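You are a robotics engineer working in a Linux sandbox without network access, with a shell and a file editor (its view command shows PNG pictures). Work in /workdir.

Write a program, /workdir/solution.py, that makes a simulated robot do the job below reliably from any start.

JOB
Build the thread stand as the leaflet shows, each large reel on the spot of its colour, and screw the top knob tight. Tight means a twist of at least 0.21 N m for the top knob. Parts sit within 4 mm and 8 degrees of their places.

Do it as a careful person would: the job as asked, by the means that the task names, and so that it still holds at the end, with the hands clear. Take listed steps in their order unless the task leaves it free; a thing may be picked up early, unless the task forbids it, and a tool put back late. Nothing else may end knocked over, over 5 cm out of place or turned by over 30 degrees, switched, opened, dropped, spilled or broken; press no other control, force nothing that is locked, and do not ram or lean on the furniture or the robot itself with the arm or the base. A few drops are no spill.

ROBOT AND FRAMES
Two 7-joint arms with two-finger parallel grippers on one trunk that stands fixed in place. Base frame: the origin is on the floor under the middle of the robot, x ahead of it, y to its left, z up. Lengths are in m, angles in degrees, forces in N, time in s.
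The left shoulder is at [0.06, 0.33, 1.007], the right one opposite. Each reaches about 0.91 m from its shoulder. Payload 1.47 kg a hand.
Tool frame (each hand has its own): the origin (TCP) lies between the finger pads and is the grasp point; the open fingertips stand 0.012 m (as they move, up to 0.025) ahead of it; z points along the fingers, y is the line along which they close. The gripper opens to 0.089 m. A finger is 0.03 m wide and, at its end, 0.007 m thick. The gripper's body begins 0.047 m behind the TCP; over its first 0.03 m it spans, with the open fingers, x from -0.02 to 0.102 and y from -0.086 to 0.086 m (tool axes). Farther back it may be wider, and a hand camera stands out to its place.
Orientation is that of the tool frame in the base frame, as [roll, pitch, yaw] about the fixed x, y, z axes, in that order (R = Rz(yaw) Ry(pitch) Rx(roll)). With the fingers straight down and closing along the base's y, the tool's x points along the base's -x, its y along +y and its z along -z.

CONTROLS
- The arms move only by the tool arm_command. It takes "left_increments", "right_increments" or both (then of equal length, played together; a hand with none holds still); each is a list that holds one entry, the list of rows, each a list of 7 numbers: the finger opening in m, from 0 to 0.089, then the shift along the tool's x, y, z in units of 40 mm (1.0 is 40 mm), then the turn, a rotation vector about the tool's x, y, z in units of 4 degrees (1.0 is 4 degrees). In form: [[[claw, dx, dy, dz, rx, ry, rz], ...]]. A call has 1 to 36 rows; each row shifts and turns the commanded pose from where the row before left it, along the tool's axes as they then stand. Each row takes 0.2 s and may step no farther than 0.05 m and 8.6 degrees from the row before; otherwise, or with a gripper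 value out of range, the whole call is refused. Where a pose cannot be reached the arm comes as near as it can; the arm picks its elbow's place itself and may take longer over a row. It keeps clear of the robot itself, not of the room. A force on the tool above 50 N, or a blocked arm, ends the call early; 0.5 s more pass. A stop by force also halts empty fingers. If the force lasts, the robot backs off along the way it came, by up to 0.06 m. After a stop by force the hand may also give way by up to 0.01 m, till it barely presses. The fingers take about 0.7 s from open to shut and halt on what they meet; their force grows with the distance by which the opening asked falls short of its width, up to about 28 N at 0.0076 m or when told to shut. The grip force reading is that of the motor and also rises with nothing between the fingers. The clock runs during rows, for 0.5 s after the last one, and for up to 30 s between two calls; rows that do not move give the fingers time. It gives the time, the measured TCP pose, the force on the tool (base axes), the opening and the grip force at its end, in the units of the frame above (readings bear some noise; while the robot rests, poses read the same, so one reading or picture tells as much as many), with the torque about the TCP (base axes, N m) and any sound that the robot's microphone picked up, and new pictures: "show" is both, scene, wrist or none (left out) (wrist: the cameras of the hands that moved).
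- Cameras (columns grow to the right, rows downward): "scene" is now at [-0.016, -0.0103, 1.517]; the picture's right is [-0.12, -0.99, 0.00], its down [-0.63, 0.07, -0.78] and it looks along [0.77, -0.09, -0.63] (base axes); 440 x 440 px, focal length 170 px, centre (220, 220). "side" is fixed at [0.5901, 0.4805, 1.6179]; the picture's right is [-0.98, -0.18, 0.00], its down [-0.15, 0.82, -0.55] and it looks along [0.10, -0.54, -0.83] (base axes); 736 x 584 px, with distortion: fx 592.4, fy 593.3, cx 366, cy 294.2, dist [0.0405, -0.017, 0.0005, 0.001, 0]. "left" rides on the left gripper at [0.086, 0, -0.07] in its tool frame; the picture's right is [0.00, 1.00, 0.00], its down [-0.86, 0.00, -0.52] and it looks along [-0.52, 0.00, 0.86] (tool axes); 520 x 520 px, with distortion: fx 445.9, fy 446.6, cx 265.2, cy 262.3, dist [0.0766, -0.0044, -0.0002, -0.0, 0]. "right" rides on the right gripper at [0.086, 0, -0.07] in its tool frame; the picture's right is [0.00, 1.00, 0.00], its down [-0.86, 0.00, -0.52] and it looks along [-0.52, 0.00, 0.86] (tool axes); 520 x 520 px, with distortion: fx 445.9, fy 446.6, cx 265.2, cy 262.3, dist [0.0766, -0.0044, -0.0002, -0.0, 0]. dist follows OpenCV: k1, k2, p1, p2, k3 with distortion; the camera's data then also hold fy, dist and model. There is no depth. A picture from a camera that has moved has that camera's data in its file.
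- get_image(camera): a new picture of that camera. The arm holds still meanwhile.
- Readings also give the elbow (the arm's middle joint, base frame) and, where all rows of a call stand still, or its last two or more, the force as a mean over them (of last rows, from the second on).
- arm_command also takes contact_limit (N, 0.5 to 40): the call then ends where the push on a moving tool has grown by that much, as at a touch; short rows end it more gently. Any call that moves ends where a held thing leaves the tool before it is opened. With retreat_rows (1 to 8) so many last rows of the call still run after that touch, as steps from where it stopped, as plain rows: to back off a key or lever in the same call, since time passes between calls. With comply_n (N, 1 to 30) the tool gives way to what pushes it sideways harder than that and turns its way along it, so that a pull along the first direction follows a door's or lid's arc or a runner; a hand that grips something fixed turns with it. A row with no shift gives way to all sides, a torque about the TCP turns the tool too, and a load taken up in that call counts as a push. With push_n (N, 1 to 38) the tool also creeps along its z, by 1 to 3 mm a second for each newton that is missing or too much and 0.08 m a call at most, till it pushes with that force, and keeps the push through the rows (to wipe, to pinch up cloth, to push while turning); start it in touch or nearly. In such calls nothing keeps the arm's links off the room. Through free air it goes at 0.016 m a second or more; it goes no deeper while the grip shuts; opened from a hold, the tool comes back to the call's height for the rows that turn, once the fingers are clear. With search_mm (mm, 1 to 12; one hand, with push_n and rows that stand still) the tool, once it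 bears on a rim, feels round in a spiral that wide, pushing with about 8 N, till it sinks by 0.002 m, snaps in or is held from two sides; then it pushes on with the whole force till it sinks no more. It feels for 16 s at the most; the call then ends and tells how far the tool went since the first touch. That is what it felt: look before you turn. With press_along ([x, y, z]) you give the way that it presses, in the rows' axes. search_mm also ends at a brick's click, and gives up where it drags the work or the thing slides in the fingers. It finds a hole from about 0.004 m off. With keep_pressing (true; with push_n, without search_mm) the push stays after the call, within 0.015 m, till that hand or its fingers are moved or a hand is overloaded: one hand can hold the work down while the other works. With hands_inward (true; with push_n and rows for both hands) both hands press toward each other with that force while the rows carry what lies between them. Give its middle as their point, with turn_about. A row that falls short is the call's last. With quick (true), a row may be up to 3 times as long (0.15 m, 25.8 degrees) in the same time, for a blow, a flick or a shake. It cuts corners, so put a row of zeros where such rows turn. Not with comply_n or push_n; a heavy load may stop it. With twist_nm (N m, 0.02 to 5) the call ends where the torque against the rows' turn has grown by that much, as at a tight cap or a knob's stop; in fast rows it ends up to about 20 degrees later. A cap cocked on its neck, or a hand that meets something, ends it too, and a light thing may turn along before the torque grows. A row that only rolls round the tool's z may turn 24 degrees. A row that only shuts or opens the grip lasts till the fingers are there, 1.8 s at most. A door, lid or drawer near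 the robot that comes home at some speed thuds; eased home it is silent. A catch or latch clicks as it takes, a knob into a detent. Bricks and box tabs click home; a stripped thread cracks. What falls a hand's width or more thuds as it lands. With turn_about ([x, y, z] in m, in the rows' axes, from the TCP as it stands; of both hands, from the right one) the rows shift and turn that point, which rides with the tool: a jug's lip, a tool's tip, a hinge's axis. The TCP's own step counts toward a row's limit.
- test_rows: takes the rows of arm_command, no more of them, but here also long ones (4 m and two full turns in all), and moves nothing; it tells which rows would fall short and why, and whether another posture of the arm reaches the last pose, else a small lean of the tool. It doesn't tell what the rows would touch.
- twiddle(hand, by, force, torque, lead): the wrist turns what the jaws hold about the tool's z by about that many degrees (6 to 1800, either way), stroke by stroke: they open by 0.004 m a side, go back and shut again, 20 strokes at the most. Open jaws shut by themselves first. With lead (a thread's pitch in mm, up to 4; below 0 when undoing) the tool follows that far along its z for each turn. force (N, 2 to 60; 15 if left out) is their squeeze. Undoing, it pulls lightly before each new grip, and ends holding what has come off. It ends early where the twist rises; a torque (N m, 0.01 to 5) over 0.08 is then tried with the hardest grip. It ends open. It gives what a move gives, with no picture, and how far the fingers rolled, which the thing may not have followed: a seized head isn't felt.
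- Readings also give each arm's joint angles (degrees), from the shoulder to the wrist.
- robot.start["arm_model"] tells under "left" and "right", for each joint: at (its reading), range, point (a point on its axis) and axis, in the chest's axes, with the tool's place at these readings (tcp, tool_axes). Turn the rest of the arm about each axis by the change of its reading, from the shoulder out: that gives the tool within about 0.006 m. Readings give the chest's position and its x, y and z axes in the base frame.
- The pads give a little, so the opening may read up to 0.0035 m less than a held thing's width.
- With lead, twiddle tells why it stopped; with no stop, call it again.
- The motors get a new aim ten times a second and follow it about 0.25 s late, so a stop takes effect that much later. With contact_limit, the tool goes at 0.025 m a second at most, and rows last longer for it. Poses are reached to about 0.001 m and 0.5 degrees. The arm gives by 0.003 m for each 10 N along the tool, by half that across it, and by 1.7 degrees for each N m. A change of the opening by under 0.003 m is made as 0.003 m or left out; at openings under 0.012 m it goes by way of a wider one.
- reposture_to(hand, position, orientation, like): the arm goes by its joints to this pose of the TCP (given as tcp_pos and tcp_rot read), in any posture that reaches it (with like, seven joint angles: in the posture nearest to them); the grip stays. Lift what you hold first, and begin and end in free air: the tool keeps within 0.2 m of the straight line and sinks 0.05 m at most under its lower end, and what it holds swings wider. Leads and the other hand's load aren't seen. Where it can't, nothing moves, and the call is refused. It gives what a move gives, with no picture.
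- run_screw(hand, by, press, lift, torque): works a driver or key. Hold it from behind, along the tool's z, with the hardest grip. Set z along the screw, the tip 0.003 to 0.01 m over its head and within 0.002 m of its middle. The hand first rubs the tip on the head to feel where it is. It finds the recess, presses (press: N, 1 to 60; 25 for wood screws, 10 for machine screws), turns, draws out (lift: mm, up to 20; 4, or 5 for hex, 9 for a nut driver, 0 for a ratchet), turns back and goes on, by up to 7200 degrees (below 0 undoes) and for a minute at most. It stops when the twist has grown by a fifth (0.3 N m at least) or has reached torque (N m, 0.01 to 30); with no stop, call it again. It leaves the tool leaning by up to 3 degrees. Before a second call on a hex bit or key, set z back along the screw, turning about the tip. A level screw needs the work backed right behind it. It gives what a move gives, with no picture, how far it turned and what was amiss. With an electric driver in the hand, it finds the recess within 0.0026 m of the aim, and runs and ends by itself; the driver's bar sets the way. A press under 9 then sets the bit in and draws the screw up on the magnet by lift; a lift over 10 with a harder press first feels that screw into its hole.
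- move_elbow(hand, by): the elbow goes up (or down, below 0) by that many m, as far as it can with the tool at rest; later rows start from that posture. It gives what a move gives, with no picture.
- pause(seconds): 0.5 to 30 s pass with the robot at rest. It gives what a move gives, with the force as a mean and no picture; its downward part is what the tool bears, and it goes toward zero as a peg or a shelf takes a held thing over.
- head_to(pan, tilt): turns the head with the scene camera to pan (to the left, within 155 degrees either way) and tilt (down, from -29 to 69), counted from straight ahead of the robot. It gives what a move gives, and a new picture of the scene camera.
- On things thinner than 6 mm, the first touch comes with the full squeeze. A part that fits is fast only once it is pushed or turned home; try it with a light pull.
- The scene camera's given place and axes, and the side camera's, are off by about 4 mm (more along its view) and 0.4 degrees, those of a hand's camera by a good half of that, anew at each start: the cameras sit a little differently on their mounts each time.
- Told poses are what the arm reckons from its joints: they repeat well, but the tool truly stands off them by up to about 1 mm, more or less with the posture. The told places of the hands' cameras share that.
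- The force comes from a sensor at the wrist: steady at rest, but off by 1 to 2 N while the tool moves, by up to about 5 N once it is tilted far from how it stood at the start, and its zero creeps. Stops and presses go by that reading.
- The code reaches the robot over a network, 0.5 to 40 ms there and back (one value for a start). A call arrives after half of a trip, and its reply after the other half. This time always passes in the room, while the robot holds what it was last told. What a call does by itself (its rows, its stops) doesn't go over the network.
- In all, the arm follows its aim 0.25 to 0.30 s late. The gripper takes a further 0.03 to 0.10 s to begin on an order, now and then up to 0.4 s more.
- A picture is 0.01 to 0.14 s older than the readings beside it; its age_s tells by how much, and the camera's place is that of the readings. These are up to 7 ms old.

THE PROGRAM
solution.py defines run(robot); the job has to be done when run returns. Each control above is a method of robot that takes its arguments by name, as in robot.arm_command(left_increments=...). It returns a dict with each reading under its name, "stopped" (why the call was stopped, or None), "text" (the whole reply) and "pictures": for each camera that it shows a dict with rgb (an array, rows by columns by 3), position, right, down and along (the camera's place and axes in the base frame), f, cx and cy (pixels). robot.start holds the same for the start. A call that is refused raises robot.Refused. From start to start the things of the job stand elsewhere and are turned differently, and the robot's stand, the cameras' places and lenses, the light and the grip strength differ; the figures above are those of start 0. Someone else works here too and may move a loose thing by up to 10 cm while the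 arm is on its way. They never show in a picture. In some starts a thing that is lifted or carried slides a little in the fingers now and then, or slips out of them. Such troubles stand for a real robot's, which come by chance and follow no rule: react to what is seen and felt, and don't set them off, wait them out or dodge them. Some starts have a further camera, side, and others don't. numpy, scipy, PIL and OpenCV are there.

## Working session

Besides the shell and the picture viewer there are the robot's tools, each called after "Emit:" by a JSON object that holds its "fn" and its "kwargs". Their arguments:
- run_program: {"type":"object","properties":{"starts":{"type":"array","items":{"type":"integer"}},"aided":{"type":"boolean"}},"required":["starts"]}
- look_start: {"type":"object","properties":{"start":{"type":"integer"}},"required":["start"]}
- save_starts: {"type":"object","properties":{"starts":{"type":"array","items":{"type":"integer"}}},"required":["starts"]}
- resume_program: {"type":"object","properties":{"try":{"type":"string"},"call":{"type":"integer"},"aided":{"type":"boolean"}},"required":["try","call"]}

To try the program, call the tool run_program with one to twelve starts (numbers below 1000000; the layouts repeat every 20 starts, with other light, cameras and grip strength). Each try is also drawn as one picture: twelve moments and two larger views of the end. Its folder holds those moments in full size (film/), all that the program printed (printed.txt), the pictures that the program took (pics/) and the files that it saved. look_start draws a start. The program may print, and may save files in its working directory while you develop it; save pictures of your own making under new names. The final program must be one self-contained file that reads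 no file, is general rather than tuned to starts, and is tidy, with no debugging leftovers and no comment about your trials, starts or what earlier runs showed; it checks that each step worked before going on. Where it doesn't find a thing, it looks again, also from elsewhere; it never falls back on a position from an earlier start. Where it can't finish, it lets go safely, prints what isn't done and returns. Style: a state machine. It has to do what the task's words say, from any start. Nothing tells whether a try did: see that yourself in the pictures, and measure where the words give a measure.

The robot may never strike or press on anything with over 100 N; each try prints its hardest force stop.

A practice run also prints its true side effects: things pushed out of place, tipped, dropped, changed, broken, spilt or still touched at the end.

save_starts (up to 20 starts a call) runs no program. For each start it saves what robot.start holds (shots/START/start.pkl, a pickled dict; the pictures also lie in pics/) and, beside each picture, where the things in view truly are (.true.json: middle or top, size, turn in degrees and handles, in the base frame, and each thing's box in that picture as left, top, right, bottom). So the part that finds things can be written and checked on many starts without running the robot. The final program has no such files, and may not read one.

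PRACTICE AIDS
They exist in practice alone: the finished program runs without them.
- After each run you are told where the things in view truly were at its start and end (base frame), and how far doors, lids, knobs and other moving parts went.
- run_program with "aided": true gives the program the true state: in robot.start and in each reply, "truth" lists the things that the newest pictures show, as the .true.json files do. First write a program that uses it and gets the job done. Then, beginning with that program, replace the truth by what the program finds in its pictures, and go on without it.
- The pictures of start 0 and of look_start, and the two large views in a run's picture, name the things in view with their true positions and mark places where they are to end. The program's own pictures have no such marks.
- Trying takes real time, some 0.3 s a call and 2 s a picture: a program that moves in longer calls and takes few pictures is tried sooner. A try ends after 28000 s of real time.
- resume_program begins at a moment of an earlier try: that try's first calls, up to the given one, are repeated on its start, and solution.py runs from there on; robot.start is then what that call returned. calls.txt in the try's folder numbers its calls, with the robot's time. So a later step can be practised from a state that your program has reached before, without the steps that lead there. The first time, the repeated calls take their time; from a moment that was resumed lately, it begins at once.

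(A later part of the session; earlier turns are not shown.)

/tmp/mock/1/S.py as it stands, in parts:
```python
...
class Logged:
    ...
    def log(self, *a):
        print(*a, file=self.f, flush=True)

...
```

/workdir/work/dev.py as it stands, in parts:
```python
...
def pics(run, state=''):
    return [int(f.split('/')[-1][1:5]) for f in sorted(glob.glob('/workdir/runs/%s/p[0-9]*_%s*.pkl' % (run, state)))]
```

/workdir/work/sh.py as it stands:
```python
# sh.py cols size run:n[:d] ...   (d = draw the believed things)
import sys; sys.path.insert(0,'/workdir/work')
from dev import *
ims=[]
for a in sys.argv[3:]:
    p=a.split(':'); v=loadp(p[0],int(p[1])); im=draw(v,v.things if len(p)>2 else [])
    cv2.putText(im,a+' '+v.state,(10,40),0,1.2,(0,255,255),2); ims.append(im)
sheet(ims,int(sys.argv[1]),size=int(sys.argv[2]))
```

```bash
cd /workdir; for s in 103 106 107 108 109; do echo "=== $s"; grep -v "joints allow" runs/011_start$s/log.txt | grep -B5 "SETBACK" | grep -v "  fit " | cut -c1-250; done
```

```text
=== 103
   #322 t460 cpu0.1 w3 arm_com r n2  -> p(612.9,81.0,816.2) r(179.7,-0.1,44.8) gap38.9 F(-0.1,-0.1,0.1) T(0.01,0.03,-0.02) J(36,54,2,60,-2,65,-7) 
   #323 t462 cpu0.0 w5 arm_com r n8 {'contact_limit': 4} -> p(612.9,81.1,780.1) r(179.7,-0.1,44.8) gap38.9 F(-0.1,-0.3,-0.3) T(0.04,0.03,-0.02) J(35,57,2,62,-2,61,-7) 
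   #324 t463 cpu0.0 w11 arm_com r n2  -> p(612.8,81.1,780.0) r(179.7,-0.1,44.8) gap27.3 F(-0.1,0.1,0.1) T(0.00,0.04,-0.02) J(35,57,2,62,-2,61,-7) 
== carry t463 right knob(612.2,80.4,749.3;t0.1 y-30) pitch0 -> top knob knob(672.6,-74.1,922.3;t0.0 y2)
   #326 t465 cpu0.0 w11 arm_com r n18  -> p(628.7,40.8,946.1) r(-179.8,0.0,41.0) gap0.0 F(0.3,0.0,-0.2) T(-0.02,0.07,-0.01) J(32,48,2,50,-1,82,-7) STOP stopped in row 7 (right hand): the held thing left the tool; the commanded pose is now the measure
   SETBACK the knob slipped out of the right hand
=== 106
   #313 t462 cpu0.1 w3 arm_com r n2  -> p(590.2,81.6,816.4) r(180.0,0.3,45.0) gap38.9 F(0.3,0.1,0.3) T(-0.02,0.06,0.00) J(37,50,2,68,-2,62,-6) 
   #314 t465 cpu0.0 w6 arm_com r n8 {'contact_limit': 4} -> p(589.9,81.3,780.2) r(180.0,0.3,45.0) gap38.9 F(0.5,0.1,0.6) T(-0.01,0.08,0.00) J(37,53,2,69,-2,58,-6) 
   #315 t466 cpu0.0 w11 arm_com r n2  -> p(589.9,81.3,780.3) r(180.0,0.3,45.0) gap26.9 F(0.6,0.3,0.5) T(-0.05,0.10,0.01) J(37,53,2,69,-2,58,-6) 
== carry t466 right knob(590.3,81.7,749.3;t0.1 y-30) pitch0 -> top knob knob(675.2,-74.6,922.0;t0.0 y-0)
   #317 t468 cpu0.0 w9 arm_com r n18  -> p(617.7,30.4,905.7) r(-179.9,0.5,40.0) gap0.0 F(0.6,0.5,-0.2) T(-0.08,0.11,0.00) J(32,44,1,64,-1,73,-7) STOP stopped in row 7 (right hand): the held thing left the tool; the commanded pose is now the measured 
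   SETBACK the knob slipped out of the right hand
=== 107
   #83 t128 cpu0.1 w2 arm_com l n2  -> p(702.4,206.9,847.4) r(180.0,-46.8,-15.2) gap48.5 F(-0.5,-0.3,1.2) T(0.07,0.08,0.07) J(-5,32,19,121,12,-19,-22) 
   #84 t130 cpu0.0 w6 arm_com l n9 {'contact_limit': 4} -> p(702.4,207.4,802.7) r(180.0,-46.8,-15.2) gap48.5 F(-0.4,-0.3,1.1) T(0.07,0.08,0.07) J(-6,40,21,119,12,-25,-24) 
   #85 t131 cpu0.0 w9 arm_com l n2  -> p(702.4,207.2,802.7) r(180.0,-46.8,-15.2) gap33.1 F(-0.4,0.1,1.0) T(0.04,0.08,0.04) J(-6,40,21,119,12,-25,-24) 
== carry t131 left black(709.3,205.3,749.3;t0.0 y0) pitch47 -> black reel black(651.8,-0.3,772.3;t0.0 y-0)
   #87 t135 cpu0.0 w28 arm_com l n26  -> p(664.2,71.0,847.5) r(-179.5,-46.7,-25.6) gap0.0 F(-0.1,-0.2,1.3) T(0.07,0.13,0.04) J(12,33,16,120,20,-20,-26) STOP stopped in row 16 (left hand): the held thing left the tool; the commanded pose is now the me
   SETBACK the black slipped out of the left hand
--
   #172 t251 cpu0.1 w4 arm_com r n2  -> p(669.0,-78.0,1028.1) r(179.5,-47.1,30.7) gap30.0 F(0.2,-0.1,0.1) T(-0.01,0.05,0.00) J(-10,13,33,116,3,7,-14) 
   #173 t252 cpu0.0 w3 arm_com r n2  -> p(669.2,-76.9,1027.3) r(179.5,-47.0,30.7) gap30.0 F(-0.1,0.0,0.1) T(-0.02,0.02,-0.01) J(-9,13,33,116,3,7,-13) 
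== lower t252 right column(675.3,-73.6,955.6;t0.3 y30) pitch47 -> column column(675.0,-73.4,772.0;t0.0 y0)
   #174 t258 cpu0.0 w28 arm_com r n35 {'contact_limit': 4} -> p(668.9,-76.8,900.4) r(179.6,-47.2,30.5) gap16.3 F(-0.1,0.0,0.8) T(0.09,0.05,0.03) J(1,26,22,121,-1,-12,-12) STOP stopped in row 25 (right hand): the held thing left the tool; the commande
   SETBACK the column slipped out of the right hand
=== 108
   #80 t120 cpu0.1 w3 arm_com l n2  -> p(703.1,207.0,847.2) r(-180.0,-47.0,-14.8) gap48.0 F(0.9,-1.3,0.6) T(0.16,0.15,0.12) J(-6,33,21,121,17,-20,-26) 
   #81 t122 cpu0.0 w5 arm_com l n9 {'contact_limit': 4} -> p(702.9,206.2,803.0) r(-180.0,-46.9,-14.9) gap48.0 F(1.3,-1.3,0.3) T(0.14,0.18,0.10) J(-6,40,22,119,15,-25,-26) 
   #82 t124 cpu0.0 w13 arm_com l n2  -> p(702.9,206.1,803.1) r(180.0,-47.0,-14.9) gap34.1 F(1.1,-1.3,0.4) T(0.17,0.16,0.12) J(-6,40,22,119,15,-25,-26) 
== carry t124 left black(709.5,204.3,749.6;t0.1 y-0) pitch47 -> black reel black(644.3,8.7,772.3;t0.0 y0)
   #84 t128 cpu0.0 w17 arm_com l n26  -> p(660.0,78.4,847.7) r(179.9,-47.0,-25.1) gap5.9 F(1.1,-1.0,0.7) T(0.14,0.17,0.06) J(8,32,20,122,20,-21,-27) STOP stopped in row 16 (left hand): the held thing left the tool; the commanded pose is now the measu
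   SETBACK the black slipped out of the left hand
--
== grasp t465 right knob(589.8,62.3,748.6;t0.0 y-30) pitch0 -> top knob knob(668.0,-64.3,922.3;t0.0 y1)
   #327 t468 cpu0.2 w6 arm_com r n8 {'contact_limit': 4} -> p(589.1,62.6,777.6) r(180.0,0.2,0.0) gap38.7 F(-0.2,-0.2,-0.4) T(0.03,-0.04,-0.02) J(38,50,-2,75,2,56,35) 
   #328 t469 cpu0.0 w13 arm_com r n2  -> p(588.9,62.5,777.5) r(180.0,0.2,0.0) gap27.9 F(-0.2,-0.2,-0.5) T(0.03,-0.03,-0.02) J(38,50,-2,75,2,56,35) 
== carry t469 right knob(589.8,62.5,748.6;t0.0 y-30) pitch0 -> top knob knob(668.0,-64.3,922.3;t0.0 y1)
   #330 t471 cpu0.0 w12 arm_com r n18  -> p(600.3,45.1,887.9) r(-179.9,0.0,2.3) gap0.0 F(-0.3,-0.3,-0.4) T(0.04,-0.04,-0.02) J(36,42,-2,70,2,68,32) STOP stopped in row 5 (right hand): the held thing left the tool; the commanded pose is now the measur
   SETBACK the knob slipped out of the right hand
--
== grasp t569 right knob(593.0,78.7,749.3;t0.2 y-45) pitch0 -> top knob knob(666.1,-66.0,922.8;t0.0 y-0)
   #401 t571 cpu0.1 w6 arm_com r n8 {'contact_limit': 4} -> p(593.9,78.9,780.6) r(-179.9,-0.1,59.9) gap39.6 F(0.0,-0.1,-0.4) T(0.02,-0.01,-0.01) J(36,53,3,69,-3,58,-21) 
   #402 t572 cpu0.0 w10 arm_com r n2  -> p(593.9,79.0,780.6) r(-179.9,-0.2,59.9) gap27.9 F(-0.4,-0.2,-0.4) T(0.02,-0.01,-0.01) J(36,53,3,70,-3,58,-21) 
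== carry t572 right knob(593.5,78.4,749.3;t0.2 y-45) pitch0 -> top knob knob(666.1,-66.0,922.8;t0.0 y-0)
   #404 t574 cpu0.0 w7 arm_com r n18  -> p(606.0,53.9,859.7) r(-179.8,-0.4,55.0) gap0.0 F(0.1,0.0,-0.7) T(-0.01,0.00,-0.01) J(34,46,2,69,-2,66,-19) STOP stopped in row 5 (right hand): the held thing left the tool; the commanded pose is now the measur
   SETBACK the knob slipped out of the right hand
=== 109
   #154 t226 cpu0.0 w3 arm_com r n2  -> p(757.2,-370.1,871.5) r(-179.8,-47.5,0.0) gap42.1 F(-0.5,0.3,0.2) T(-0.04,-0.06,-0.01) J(-12,34,10,111,6,-13,-12) 
   #155 t228 cpu0.0 w5 arm_com r n10 {'contact_limit': 4} -> p(757.1,-369.8,821.1) r(-179.8,-47.5,0.0) gap42.1 F(-0.5,0.3,0.4) T(-0.05,-0.04,0.00) J(-12,41,10,110,5,-18,-12) 
   #156 t229 cpu0.0 w8 arm_com r n2  -> p(757.1,-369.8,821.4) r(-179.8,-47.5,0.0) gap30.0 F(-0.5,0.2,0.6) T(-0.04,-0.05,0.00) J(-12,41,10,110,5,-18,-12) 
== carry t229 right column(764.7,-369.6,748.6;t0.2 y-0) pitch47 -> column column(675.1,-75.4,771.5;t0.0 y-0)
   #158 t233 cpu0.0 w15 arm_com r n31  -> p(716.3,-237.8,887.8) r(179.8,-47.6,13.7) gap0.0 F(-0.4,0.0,0.1) T(-0.02,-0.07,0.01) J(-8,28,17,120,2,-14,-12) STOP stopped in row 13 (right hand): the held thing left the tool; the commanded pose is now the 
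   SETBACK the column slipped out of the right hand
```

```bash
cd /workdir; for f in runs/00[89]_start*/log.txt runs/010_start*/log.txt; do grep -v "joints allow" $f | grep -B3 "left the tool" | grep -E "^==|left the tool" | cut -c1-150 | sed "s|^|${f:5:11} |"; done | grep -v " n2 " | head -40; grep -l "left the tool" runs/00[1-7]*/* 2>/dev/null
```

```text
008_start13 == carry t365 left knob(624.9,281.1,749.7;t0.0 y-0) pitch57 ->  knob(630.5,-191.5,748.8;t0.0 y0)
008_start13    #220 t367 cpu0.0 w5 arm_com l n36  -> p(617.0,219.2,841.6) r(-179.8,-57.0,-0.1) gap0.0 F(-0.3,0.4,1.1) T(-0.03,0.10,-0.07) J(-109,-50,117,141,-14,-
008_start15 == choose t204 
008_start15 == approach t204 right base(800.1,-49.3,748.5;t0.0 y-0) pitch47 ->  base(655.1,-69.3,748.5;t0.0 y-0)
008_start15    #97 t211 cpu0.0 w23 arm_com r n25  -> p(792.9,-49.6,937.3) r(179.4,-47.1,0.2) gap25.2 F(-3.3,-3.2,2.4) T(0.04,0.04,0.02) J(62,59,-56,79,47,21,3) ST
009_start24 == carry t188 left blue(708.7,278.9,748.0;t0.1 y-0) pitch35 -> blue reel blue(728.2,-15.8,772.3;t0.0 y-1)
009_start24    #132 t192 cpu0.0 w15 arm_com l n31  -> p(716.0,109.1,813.5) r(-179.9,-35.1,-35.0) gap0.0 F(0.7,0.1,0.4) T(0.00,0.17,0.00) J(-9,43,27,103,-24,6,-6) 
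runs/006_start0/printed.txt
```

```bash
cd /workdir; for s in 103 106 108 109; do echo "== $s"; awk '/SETBACK/{f=1} f' runs/011_start$s/log.txt | grep -E "^== (choose|survey|examine|recover|approach|rethink|finish)|SETBACK" | cut -c1-150 | grep -v "^== choose" | head -40; done
```

```text
== 103
   SETBACK the knob slipped out of the right hand
== recover t465 right knob(627.9,40.3,915.4;t0.5 y-33) pitch0 -> top knob knob(672.6,-74.1,922.3;t0.0 y2)
== survey t468 
== examine t490 
== approach t490 left knob(643.9,40.3,749.4;t0.0 y-0) pitch57 ->  knob(610.5,40.4,749.3;t0.0 y0)
== approach t514 right knob(609.3,40.0,748.1;t0.2 y0) pitch0 -> top knob knob(670.8,-75.4,921.8;t0.0 y0)
== finish t712 
== 106
   SETBACK the knob slipped out of the right hand
== recover t468 right knob(618.0,30.7,874.7;t0.3 y-35) pitch0 -> top knob knob(675.2,-74.6,922.0;t0.0 y-0)
== survey t470 
== examine t480 
== approach t480 right knob(610.6,50.2,749.6;t0.0 y-0) pitch0 -> top knob knob(676.0,-74.3,922.0;t0.0 y0)
== finish t700 
== 108
   SETBACK the black slipped out of the left hand
== recover t128 left black(666.2,75.4,794.2;t0.1 y-10) pitch47 -> black reel black(644.3,8.7,772.3;t0.0 y0)
== survey t130 
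== examine t137 
== approach t137 right black(671.3,89.3,749.4;t0.0 y-0) pitch57 -> black reel black(644.3,7.6,772.3;t0.0 y-0)
== approach t161 right red(625.4,205.2,748.6;t0.1 y0) pitch35 -> red reel red(592.9,-64.4,772.5;t0.0 y0)
== approach t187 left blue(709.7,280.5,748.8;t0.2 y0) pitch47 -> blue reel blue(730.1,-19.4,772.6;t0.0 y0)
== approach t217 right column(766.6,-369.8,748.8;t0.3 y0) pitch47 -> column column(667.6,-65.0,772.4;t0.0 y-0)
== approach t254 right tier(729.5,-254.3,749.9;t0.2 y-0) pitch47 -> upper tier tier(668.5,-64.4,847.6;t0.0 y0)
== approach t283 right small(604.5,-204.4,748.7;t0.2 y-0) pitch20 -> small reel 1 small(715.0,-63.9,862.6;t0.0 y-0)
== approach t310 right small(604.2,-265.1,748.8;t0.0 y-0) pitch20 -> small reel 4 small(666.9,-111.3,862.7;t0.0 y-1)
== approach t335 right small(604.5,-325.1,748.8;t0.0 y-0) pitch20 -> small reel 2 small(667.2,-17.0,862.7;t0.0 y1)
== approach t366 right small(604.8,-385.2,749.0;t0.0 y-0) pitch20 -> small reel 3 small(620.4,-63.4,862.8;t0.0 y-0)
== approach t395 right cushion(684.8,-385.3,749.5;t0.1 y0) pitch47 -> pincushion cushion(668.4,-63.4,886.3;t0.0 y-1)
== approach t424 left knob(624.2,280.7,750.0;t0.0 y-0) pitch20 ->  knob(590.4,61.4,749.8;t0.0 y0)
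== approach t452 right knob(589.8,62.1,747.5;t0.0 y-30) pitch0 -> top knob knob(668.0,-64.3,922.3;t0.0 y1)
   SETBACK the knob slipped out of the right hand
== recover t471 right knob(601.3,45.2,859.0;t0.2 y-27) pitch0 -> top knob knob(668.0,-64.3,922.3;t0.0 y1)
== survey t473 
== examine t481 
== approach t494 left knob(577.4,37.7,763.8;t91.5 y-91) pitch147 ->  knob(590.4,212.2,763.0;t90.0 y-90)
== approach t522 right knob(591.3,210.1,758.6;t90.0 y-90) pitch-43 ->  knob(590.4,81.4,749.3;t0.0 y0)
== approach t559 right knob(593.6,78.3,750.1;t0.2 y-45) pitch0 -> top knob knob(666.1,-66.0,922.8;t0.0 y-0)
   SETBACK the knob slipped out of the right hand
== recover t574 right knob(605.5,53.5,828.4;t0.4 y-50) pitch0 -> top knob knob(666.1,-66.0,922.8;t0.0 y-0)
== survey t576 
== examine t588 
== approach t588 right knob(602.0,69.1,749.6;t0.0 y0) pitch0 -> top knob knob(668.2,-63.5,922.8;t0.0 y-0)
== finish t780 
== 109
   SETBACK the column slipped out of the right hand
== recover t233 right column(723.8,-236.2,815.0;t0.3 y13) pitch47 -> column column(675.1,-75.4,771.5;t0.0 y-0)
== survey t235 
== examine t242 
== approach t242 right column(759.8,-290.2,786.4;t93.6 y88) pitch-33 ->  column(710.4,84.2,762.5;t90.0 y90)
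== survey t260 
== examine t277 
== approach t277 right column(727.1,-259.8,763.5;t3.9 y0) pitch47 -> column column(676.1,-74.8,771.5;t0.0 y0)
== survey t287 
== examine t306 
== rethink t306 
== survey t306 
== examine t420 
== survey t431 
== examine t494 
== survey t501 
== survey t584 
== examine t636 
== survey t644 
== examine t714 
== rethink t714 
== survey t714 
== examine t857 
== survey t877 
== survey t1017 
== examine t1088 
== rethink t1088 
== finish t1088 
```

```bash
cd /workdir; cat > work/t33.py <<'E'
import sys,re,glob
for run in sys.argv[1:]:
  for f in sorted(glob.glob('/workdir/runs/%s_start*/log.txt'%run)):
    L=open(f).read().split('\n'); out=[]
    for i,l in enumerate(L):
        if l.startswith('== align') and not any(x.startswith('== lower') for x in L[max(0,i-4):i]):
            kind=l.split()[4].split('(')[0]; fits=[]
            for m in L[i+1:i+25]:
                if m.strip().startswith('fit '+kind+'('): fits.append(m)
                elif fits and ('arm_com' in m or '==' in m): break
            if not fits: continue
            num=lambda s:[float(x) for x in re.findall(r'-?\d+\.?\d*',s)]
            a=num(fits[0].split('->')[0]); best=max(fits,key=lambda m:float(re.search(r' s([\d.]+)',m).group(1))); b=num(best.split('->')[1])
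            if abs(b[2]-a[2])>3.5 or b[3]>4: out.append('%s dz%.0f t%.0f s%.2f'%(kind,b[2]-a[2],b[3],b[5]))
    print(f.split('/')[-2],'SLIPS',open(f).read().count('left the tool'),out)
E
python3 work/t33.py 011 009
```

```text
011_start100 SLIPS 0 ['black dz-12 t7 s0.85', 'column dz-5 t1 s0.88', 'tier dz-6 t0 s0.89']
011_start101 SLIPS 0 []
011_start102 SLIPS 0 []
011_start103 SLIPS 1 []
011_start104 SLIPS 0 []
011_start105 SLIPS 0 []
011_start106 SLIPS 1 ['small dz-4 t1 s0.75']
011_start107 SLIPS 2 []
011_start108 SLIPS 3 ['knob dz2 t90 s0.75']
011_start109 SLIPS 1 []
011_start110 SLIPS 0 ['small dz-4 t1 s0.78']
011_start111 SLIPS 0 []
009_start16 SLIPS 0 ['small dz-7 t19 s0.58']
009_start17 SLIPS 0 ['small dz-8 t1 s0.54', 'small dz-7 t3 s0.76']
009_start18 SLIPS 0 []
009_start19 SLIPS 0 ['green dz-11 t1 s0.94']
009_start20 SLIPS 0 ['small dz-15 t4 s0.53', 'small dz-3 t14 s0.62']
009_start21 SLIPS 0 ['green dz-14 t3 s0.91', 'tier dz-6 t1 s0.88']
009_start22 SLIPS 0 []
009_start23 SLIPS 0 []
009_start24 SLIPS 1 []
009_start25 SLIPS 0 []
009_start26 SLIPS 0 []
009_start27 SLIPS 0 []
```

```bash
cd /workdir; awk '/SETBACK/{f=1} f' runs/011_start109/log.txt | grep -E "^== |pic|fit col" | head -40 | cut -c1-150; python3 - <<'E'
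import sys; sys.path.insert(0,'work')
from dev import *
P=[p for p in pics('011_start109') if p>158][:9]
import subprocess; subprocess.run(['python3','work/sh.py','3','520']+['011_start109:%d:d'%p for p in P])
E
```

```text
== recover t233 right column(723.8,-236.2,815.0;t0.3 y13) pitch47 -> column column(675.1,-75.4,771.5;t0.0 y-0)
== choose t235 
== survey t235 
   #168 pic right cpu0.0
== examine t242 
== choose t242 
== approach t242 right column(759.8,-290.2,786.4;t93.6 y88) pitch-33 ->  column(710.4,84.2,762.5;t90.0 y90)
   #176 pic right cpu0.0
      fit column(759.8,-290.2,786.4;t93.6 y88) -> (753.6,-289.0,787.3;t94.4 y87) s0.19 n42 v0.86
== choose t260 right column(759.8,-290.2,786.4;t93.6 y88) pitch-33 ->  column(710.4,84.2,762.5;t90.0 y90)
== survey t260 
   #184 pic right cpu0.0
   #188 pic right cpu0.0
== examine t277 
== choose t277 
== approach t277 right column(727.1,-259.8,763.5;t3.9 y0) pitch47 -> column column(676.1,-74.8,771.5;t0.0 y0)
   #194 pic right cpu0.0
      fit column(727.1,-259.8,763.5;t3.9 y0) -> (728.1,-261.0,763.4;t4.0 y0) s0.29 n33 v0.94
== choose t287 right column(727.1,-259.8,763.5;t3.9 y0) pitch47 -> column column(676.1,-74.8,771.5;t0.0 y0)
== survey t287 
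   #202 pic right cpu0.0
   #206 pic right cpu0.0
   #208 pic right cpu0.0
== examine t306 
== choose t306 
== rethink t306 
== choose t306 
== survey t306 
   #213 pic right cpu0.0
   #220 pic right cpu0.0
   #227 pic right cpu0.0
   #234 pic right cpu0.0
   #241 pic right cpu0.0
   #248 pic right cpu0.0
   #255 pic right cpu0.0
   #264 pic left cpu0.0
== examine t420 
   #272 pic right cpu0.0
== choose t431 
== survey t431 
```

View /workdir/work/a.png

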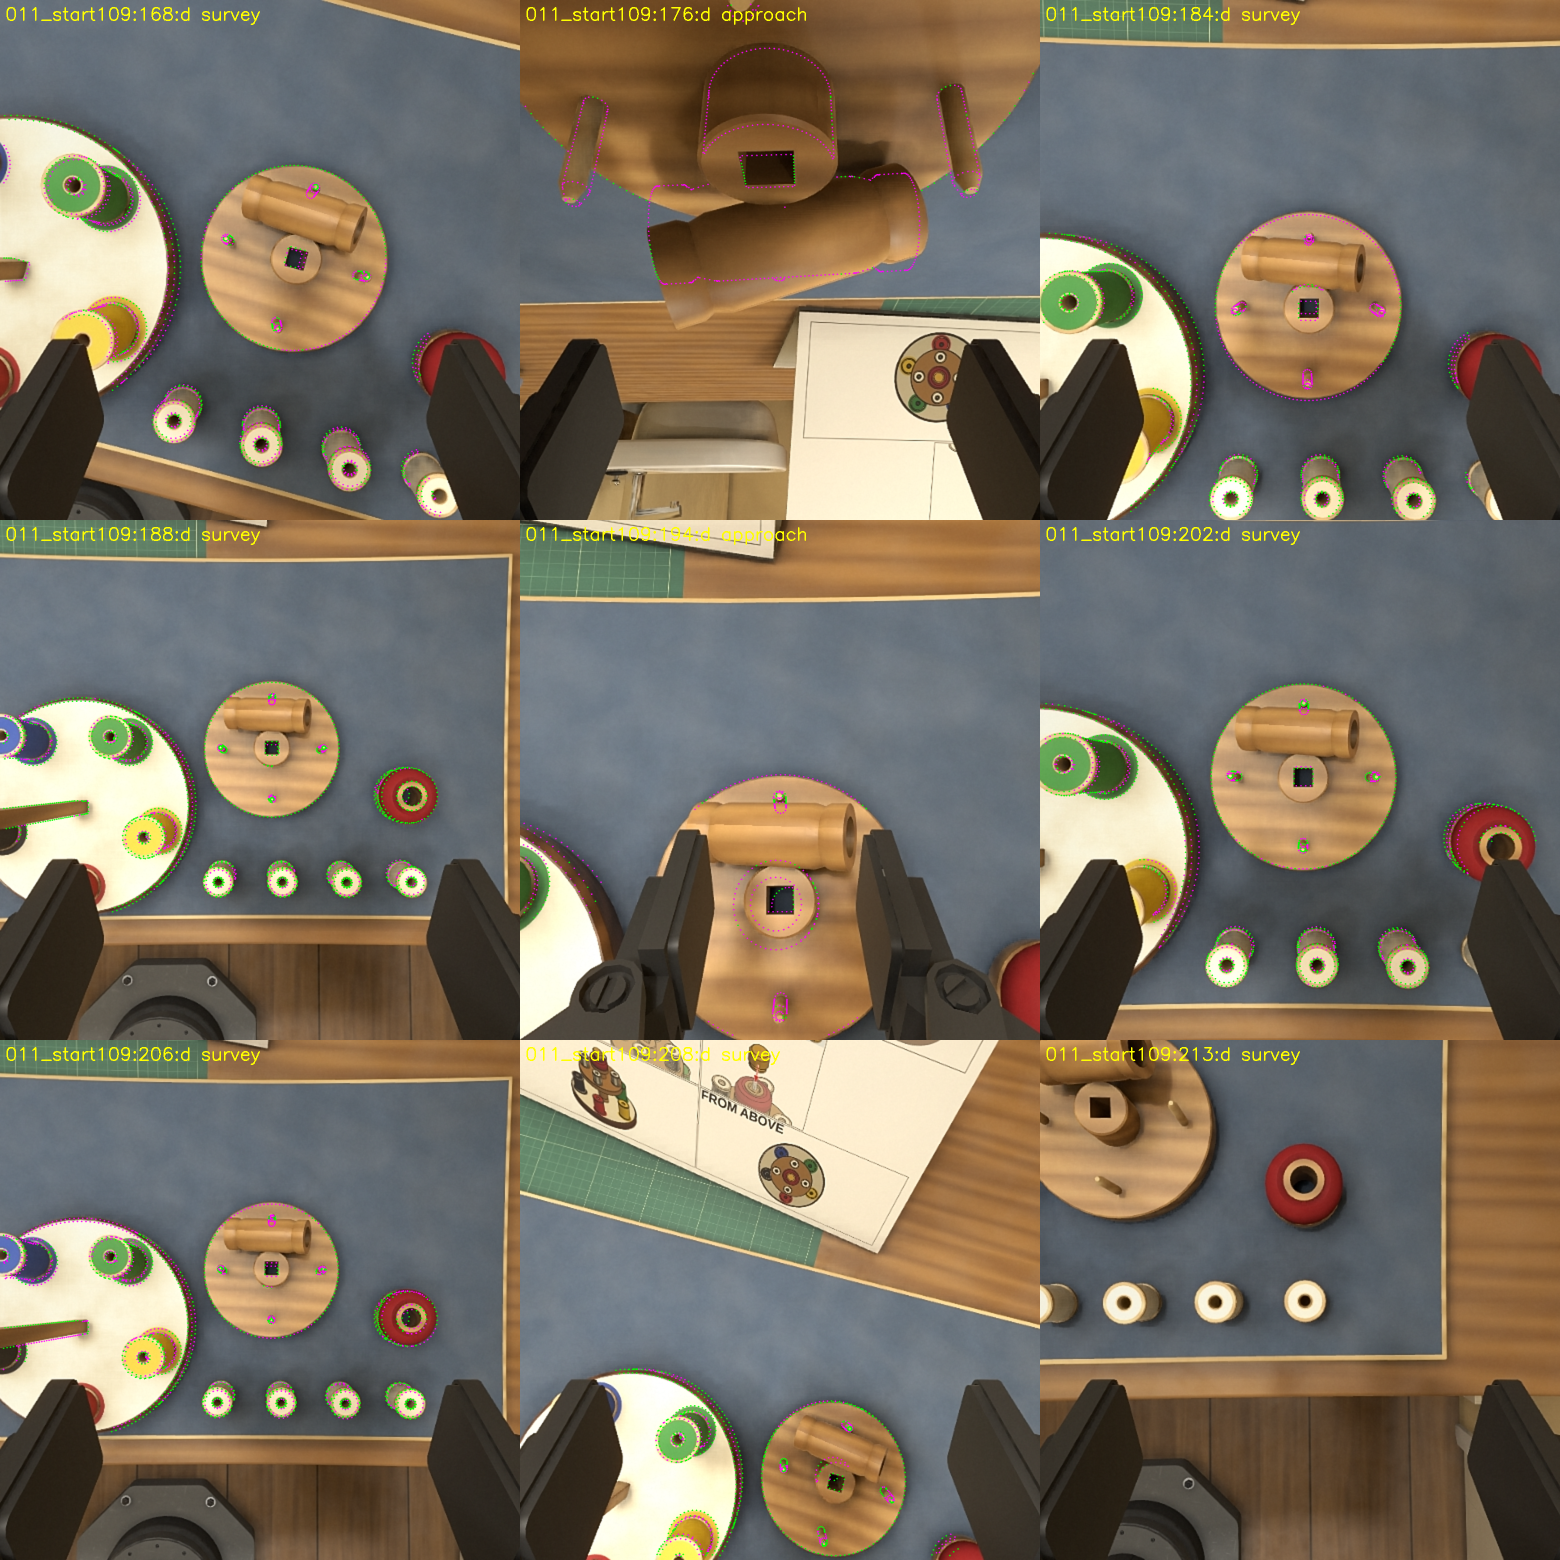

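```bash
cd /workdir; for s in 36 39; do awk '/DROP tier/{f=1} f' runs/010_start$s/log.txt | grep -E "^== (approach|grasp|exam|finish)|pic|fit tier|SETB|DROP" | head -14 | cut -c1-150; done; python3 - <<'E'
import sys,re; sys.path.insert(0,'work')
from dev import *
A=[]
for s in (36,39):
    L=open(f'runs/010_start{s}/log.txt').read(); n=int(re.search(r'#(\d+) pic',L[L.index('DROP tier'):]).group(1))
    A+=['010_start%d:%d:d'%(s,p) for p in pics(f'010_start{s}') if p>=n][:3]
import subprocess; subprocess.run(['python3','work/sh.py','3','520']+A)
E
```

```text
   DROP tier(714.0,-203.9,844.2;t0.3 y0)
   SETBACK the tier slipped out of the right hand
   #300 pic right cpu0.0
== examine t453 
== approach t453 right tier(715.1,-207.6,776.3;t170.5 y113) pitch-133 ->  tier(708.3,-281.4,813.0;t90.0 y90)
   #308 pic right cpu0.0
      fit tier(715.1,-207.6,776.3;t170.5 y113) -> (715.3,-206.4,776.7;t170.4 y103) s0.64 n69 v0.82
      fit tier(713.5,-199.0,731.3;t9.6 y7) -> (715.1,-200.7,731.6;t10.0 y7) s0.20 n43 v0.82
      fit tier(715.3,-206.4,776.7;t170.4 y103) -> (715.2,-206.5,776.6;t170.2 y102) s0.64 n68 v0.82
== grasp t470 right tier(715.3,-206.4,776.7;t170.4 y103) pitch-133 ->  tier(708.3,-281.4,813.0;t90.0 y90)
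   SETBACK the fingers met something above the tier
   #320 pic right cpu0.0
== examine t483 
== approach t483 right tier(711.7,-205.0,777.9;t175.7 y104) pitch-133 ->  tier(708.3,-281.4,813.0;t90.0 y90)
   DROP tier(700.8,-156.8,956.8;t0.2 y0)
   SETBACK the tier slipped out of the right hand
   #208 pic right cpu0.0
   #212 pic right cpu0.0
   #214 pic right cpu0.0
   #216 pic right cpu0.0
   #218 pic right cpu0.0
   #220 pic right cpu0.0
   #222 pic right cpu0.0
   #226 pic left cpu0.0
   #229 pic right cpu0.0
   #232 pic left cpu0.0
   #234 pic left cpu0.0
   #236 pic left cpu0.0
```

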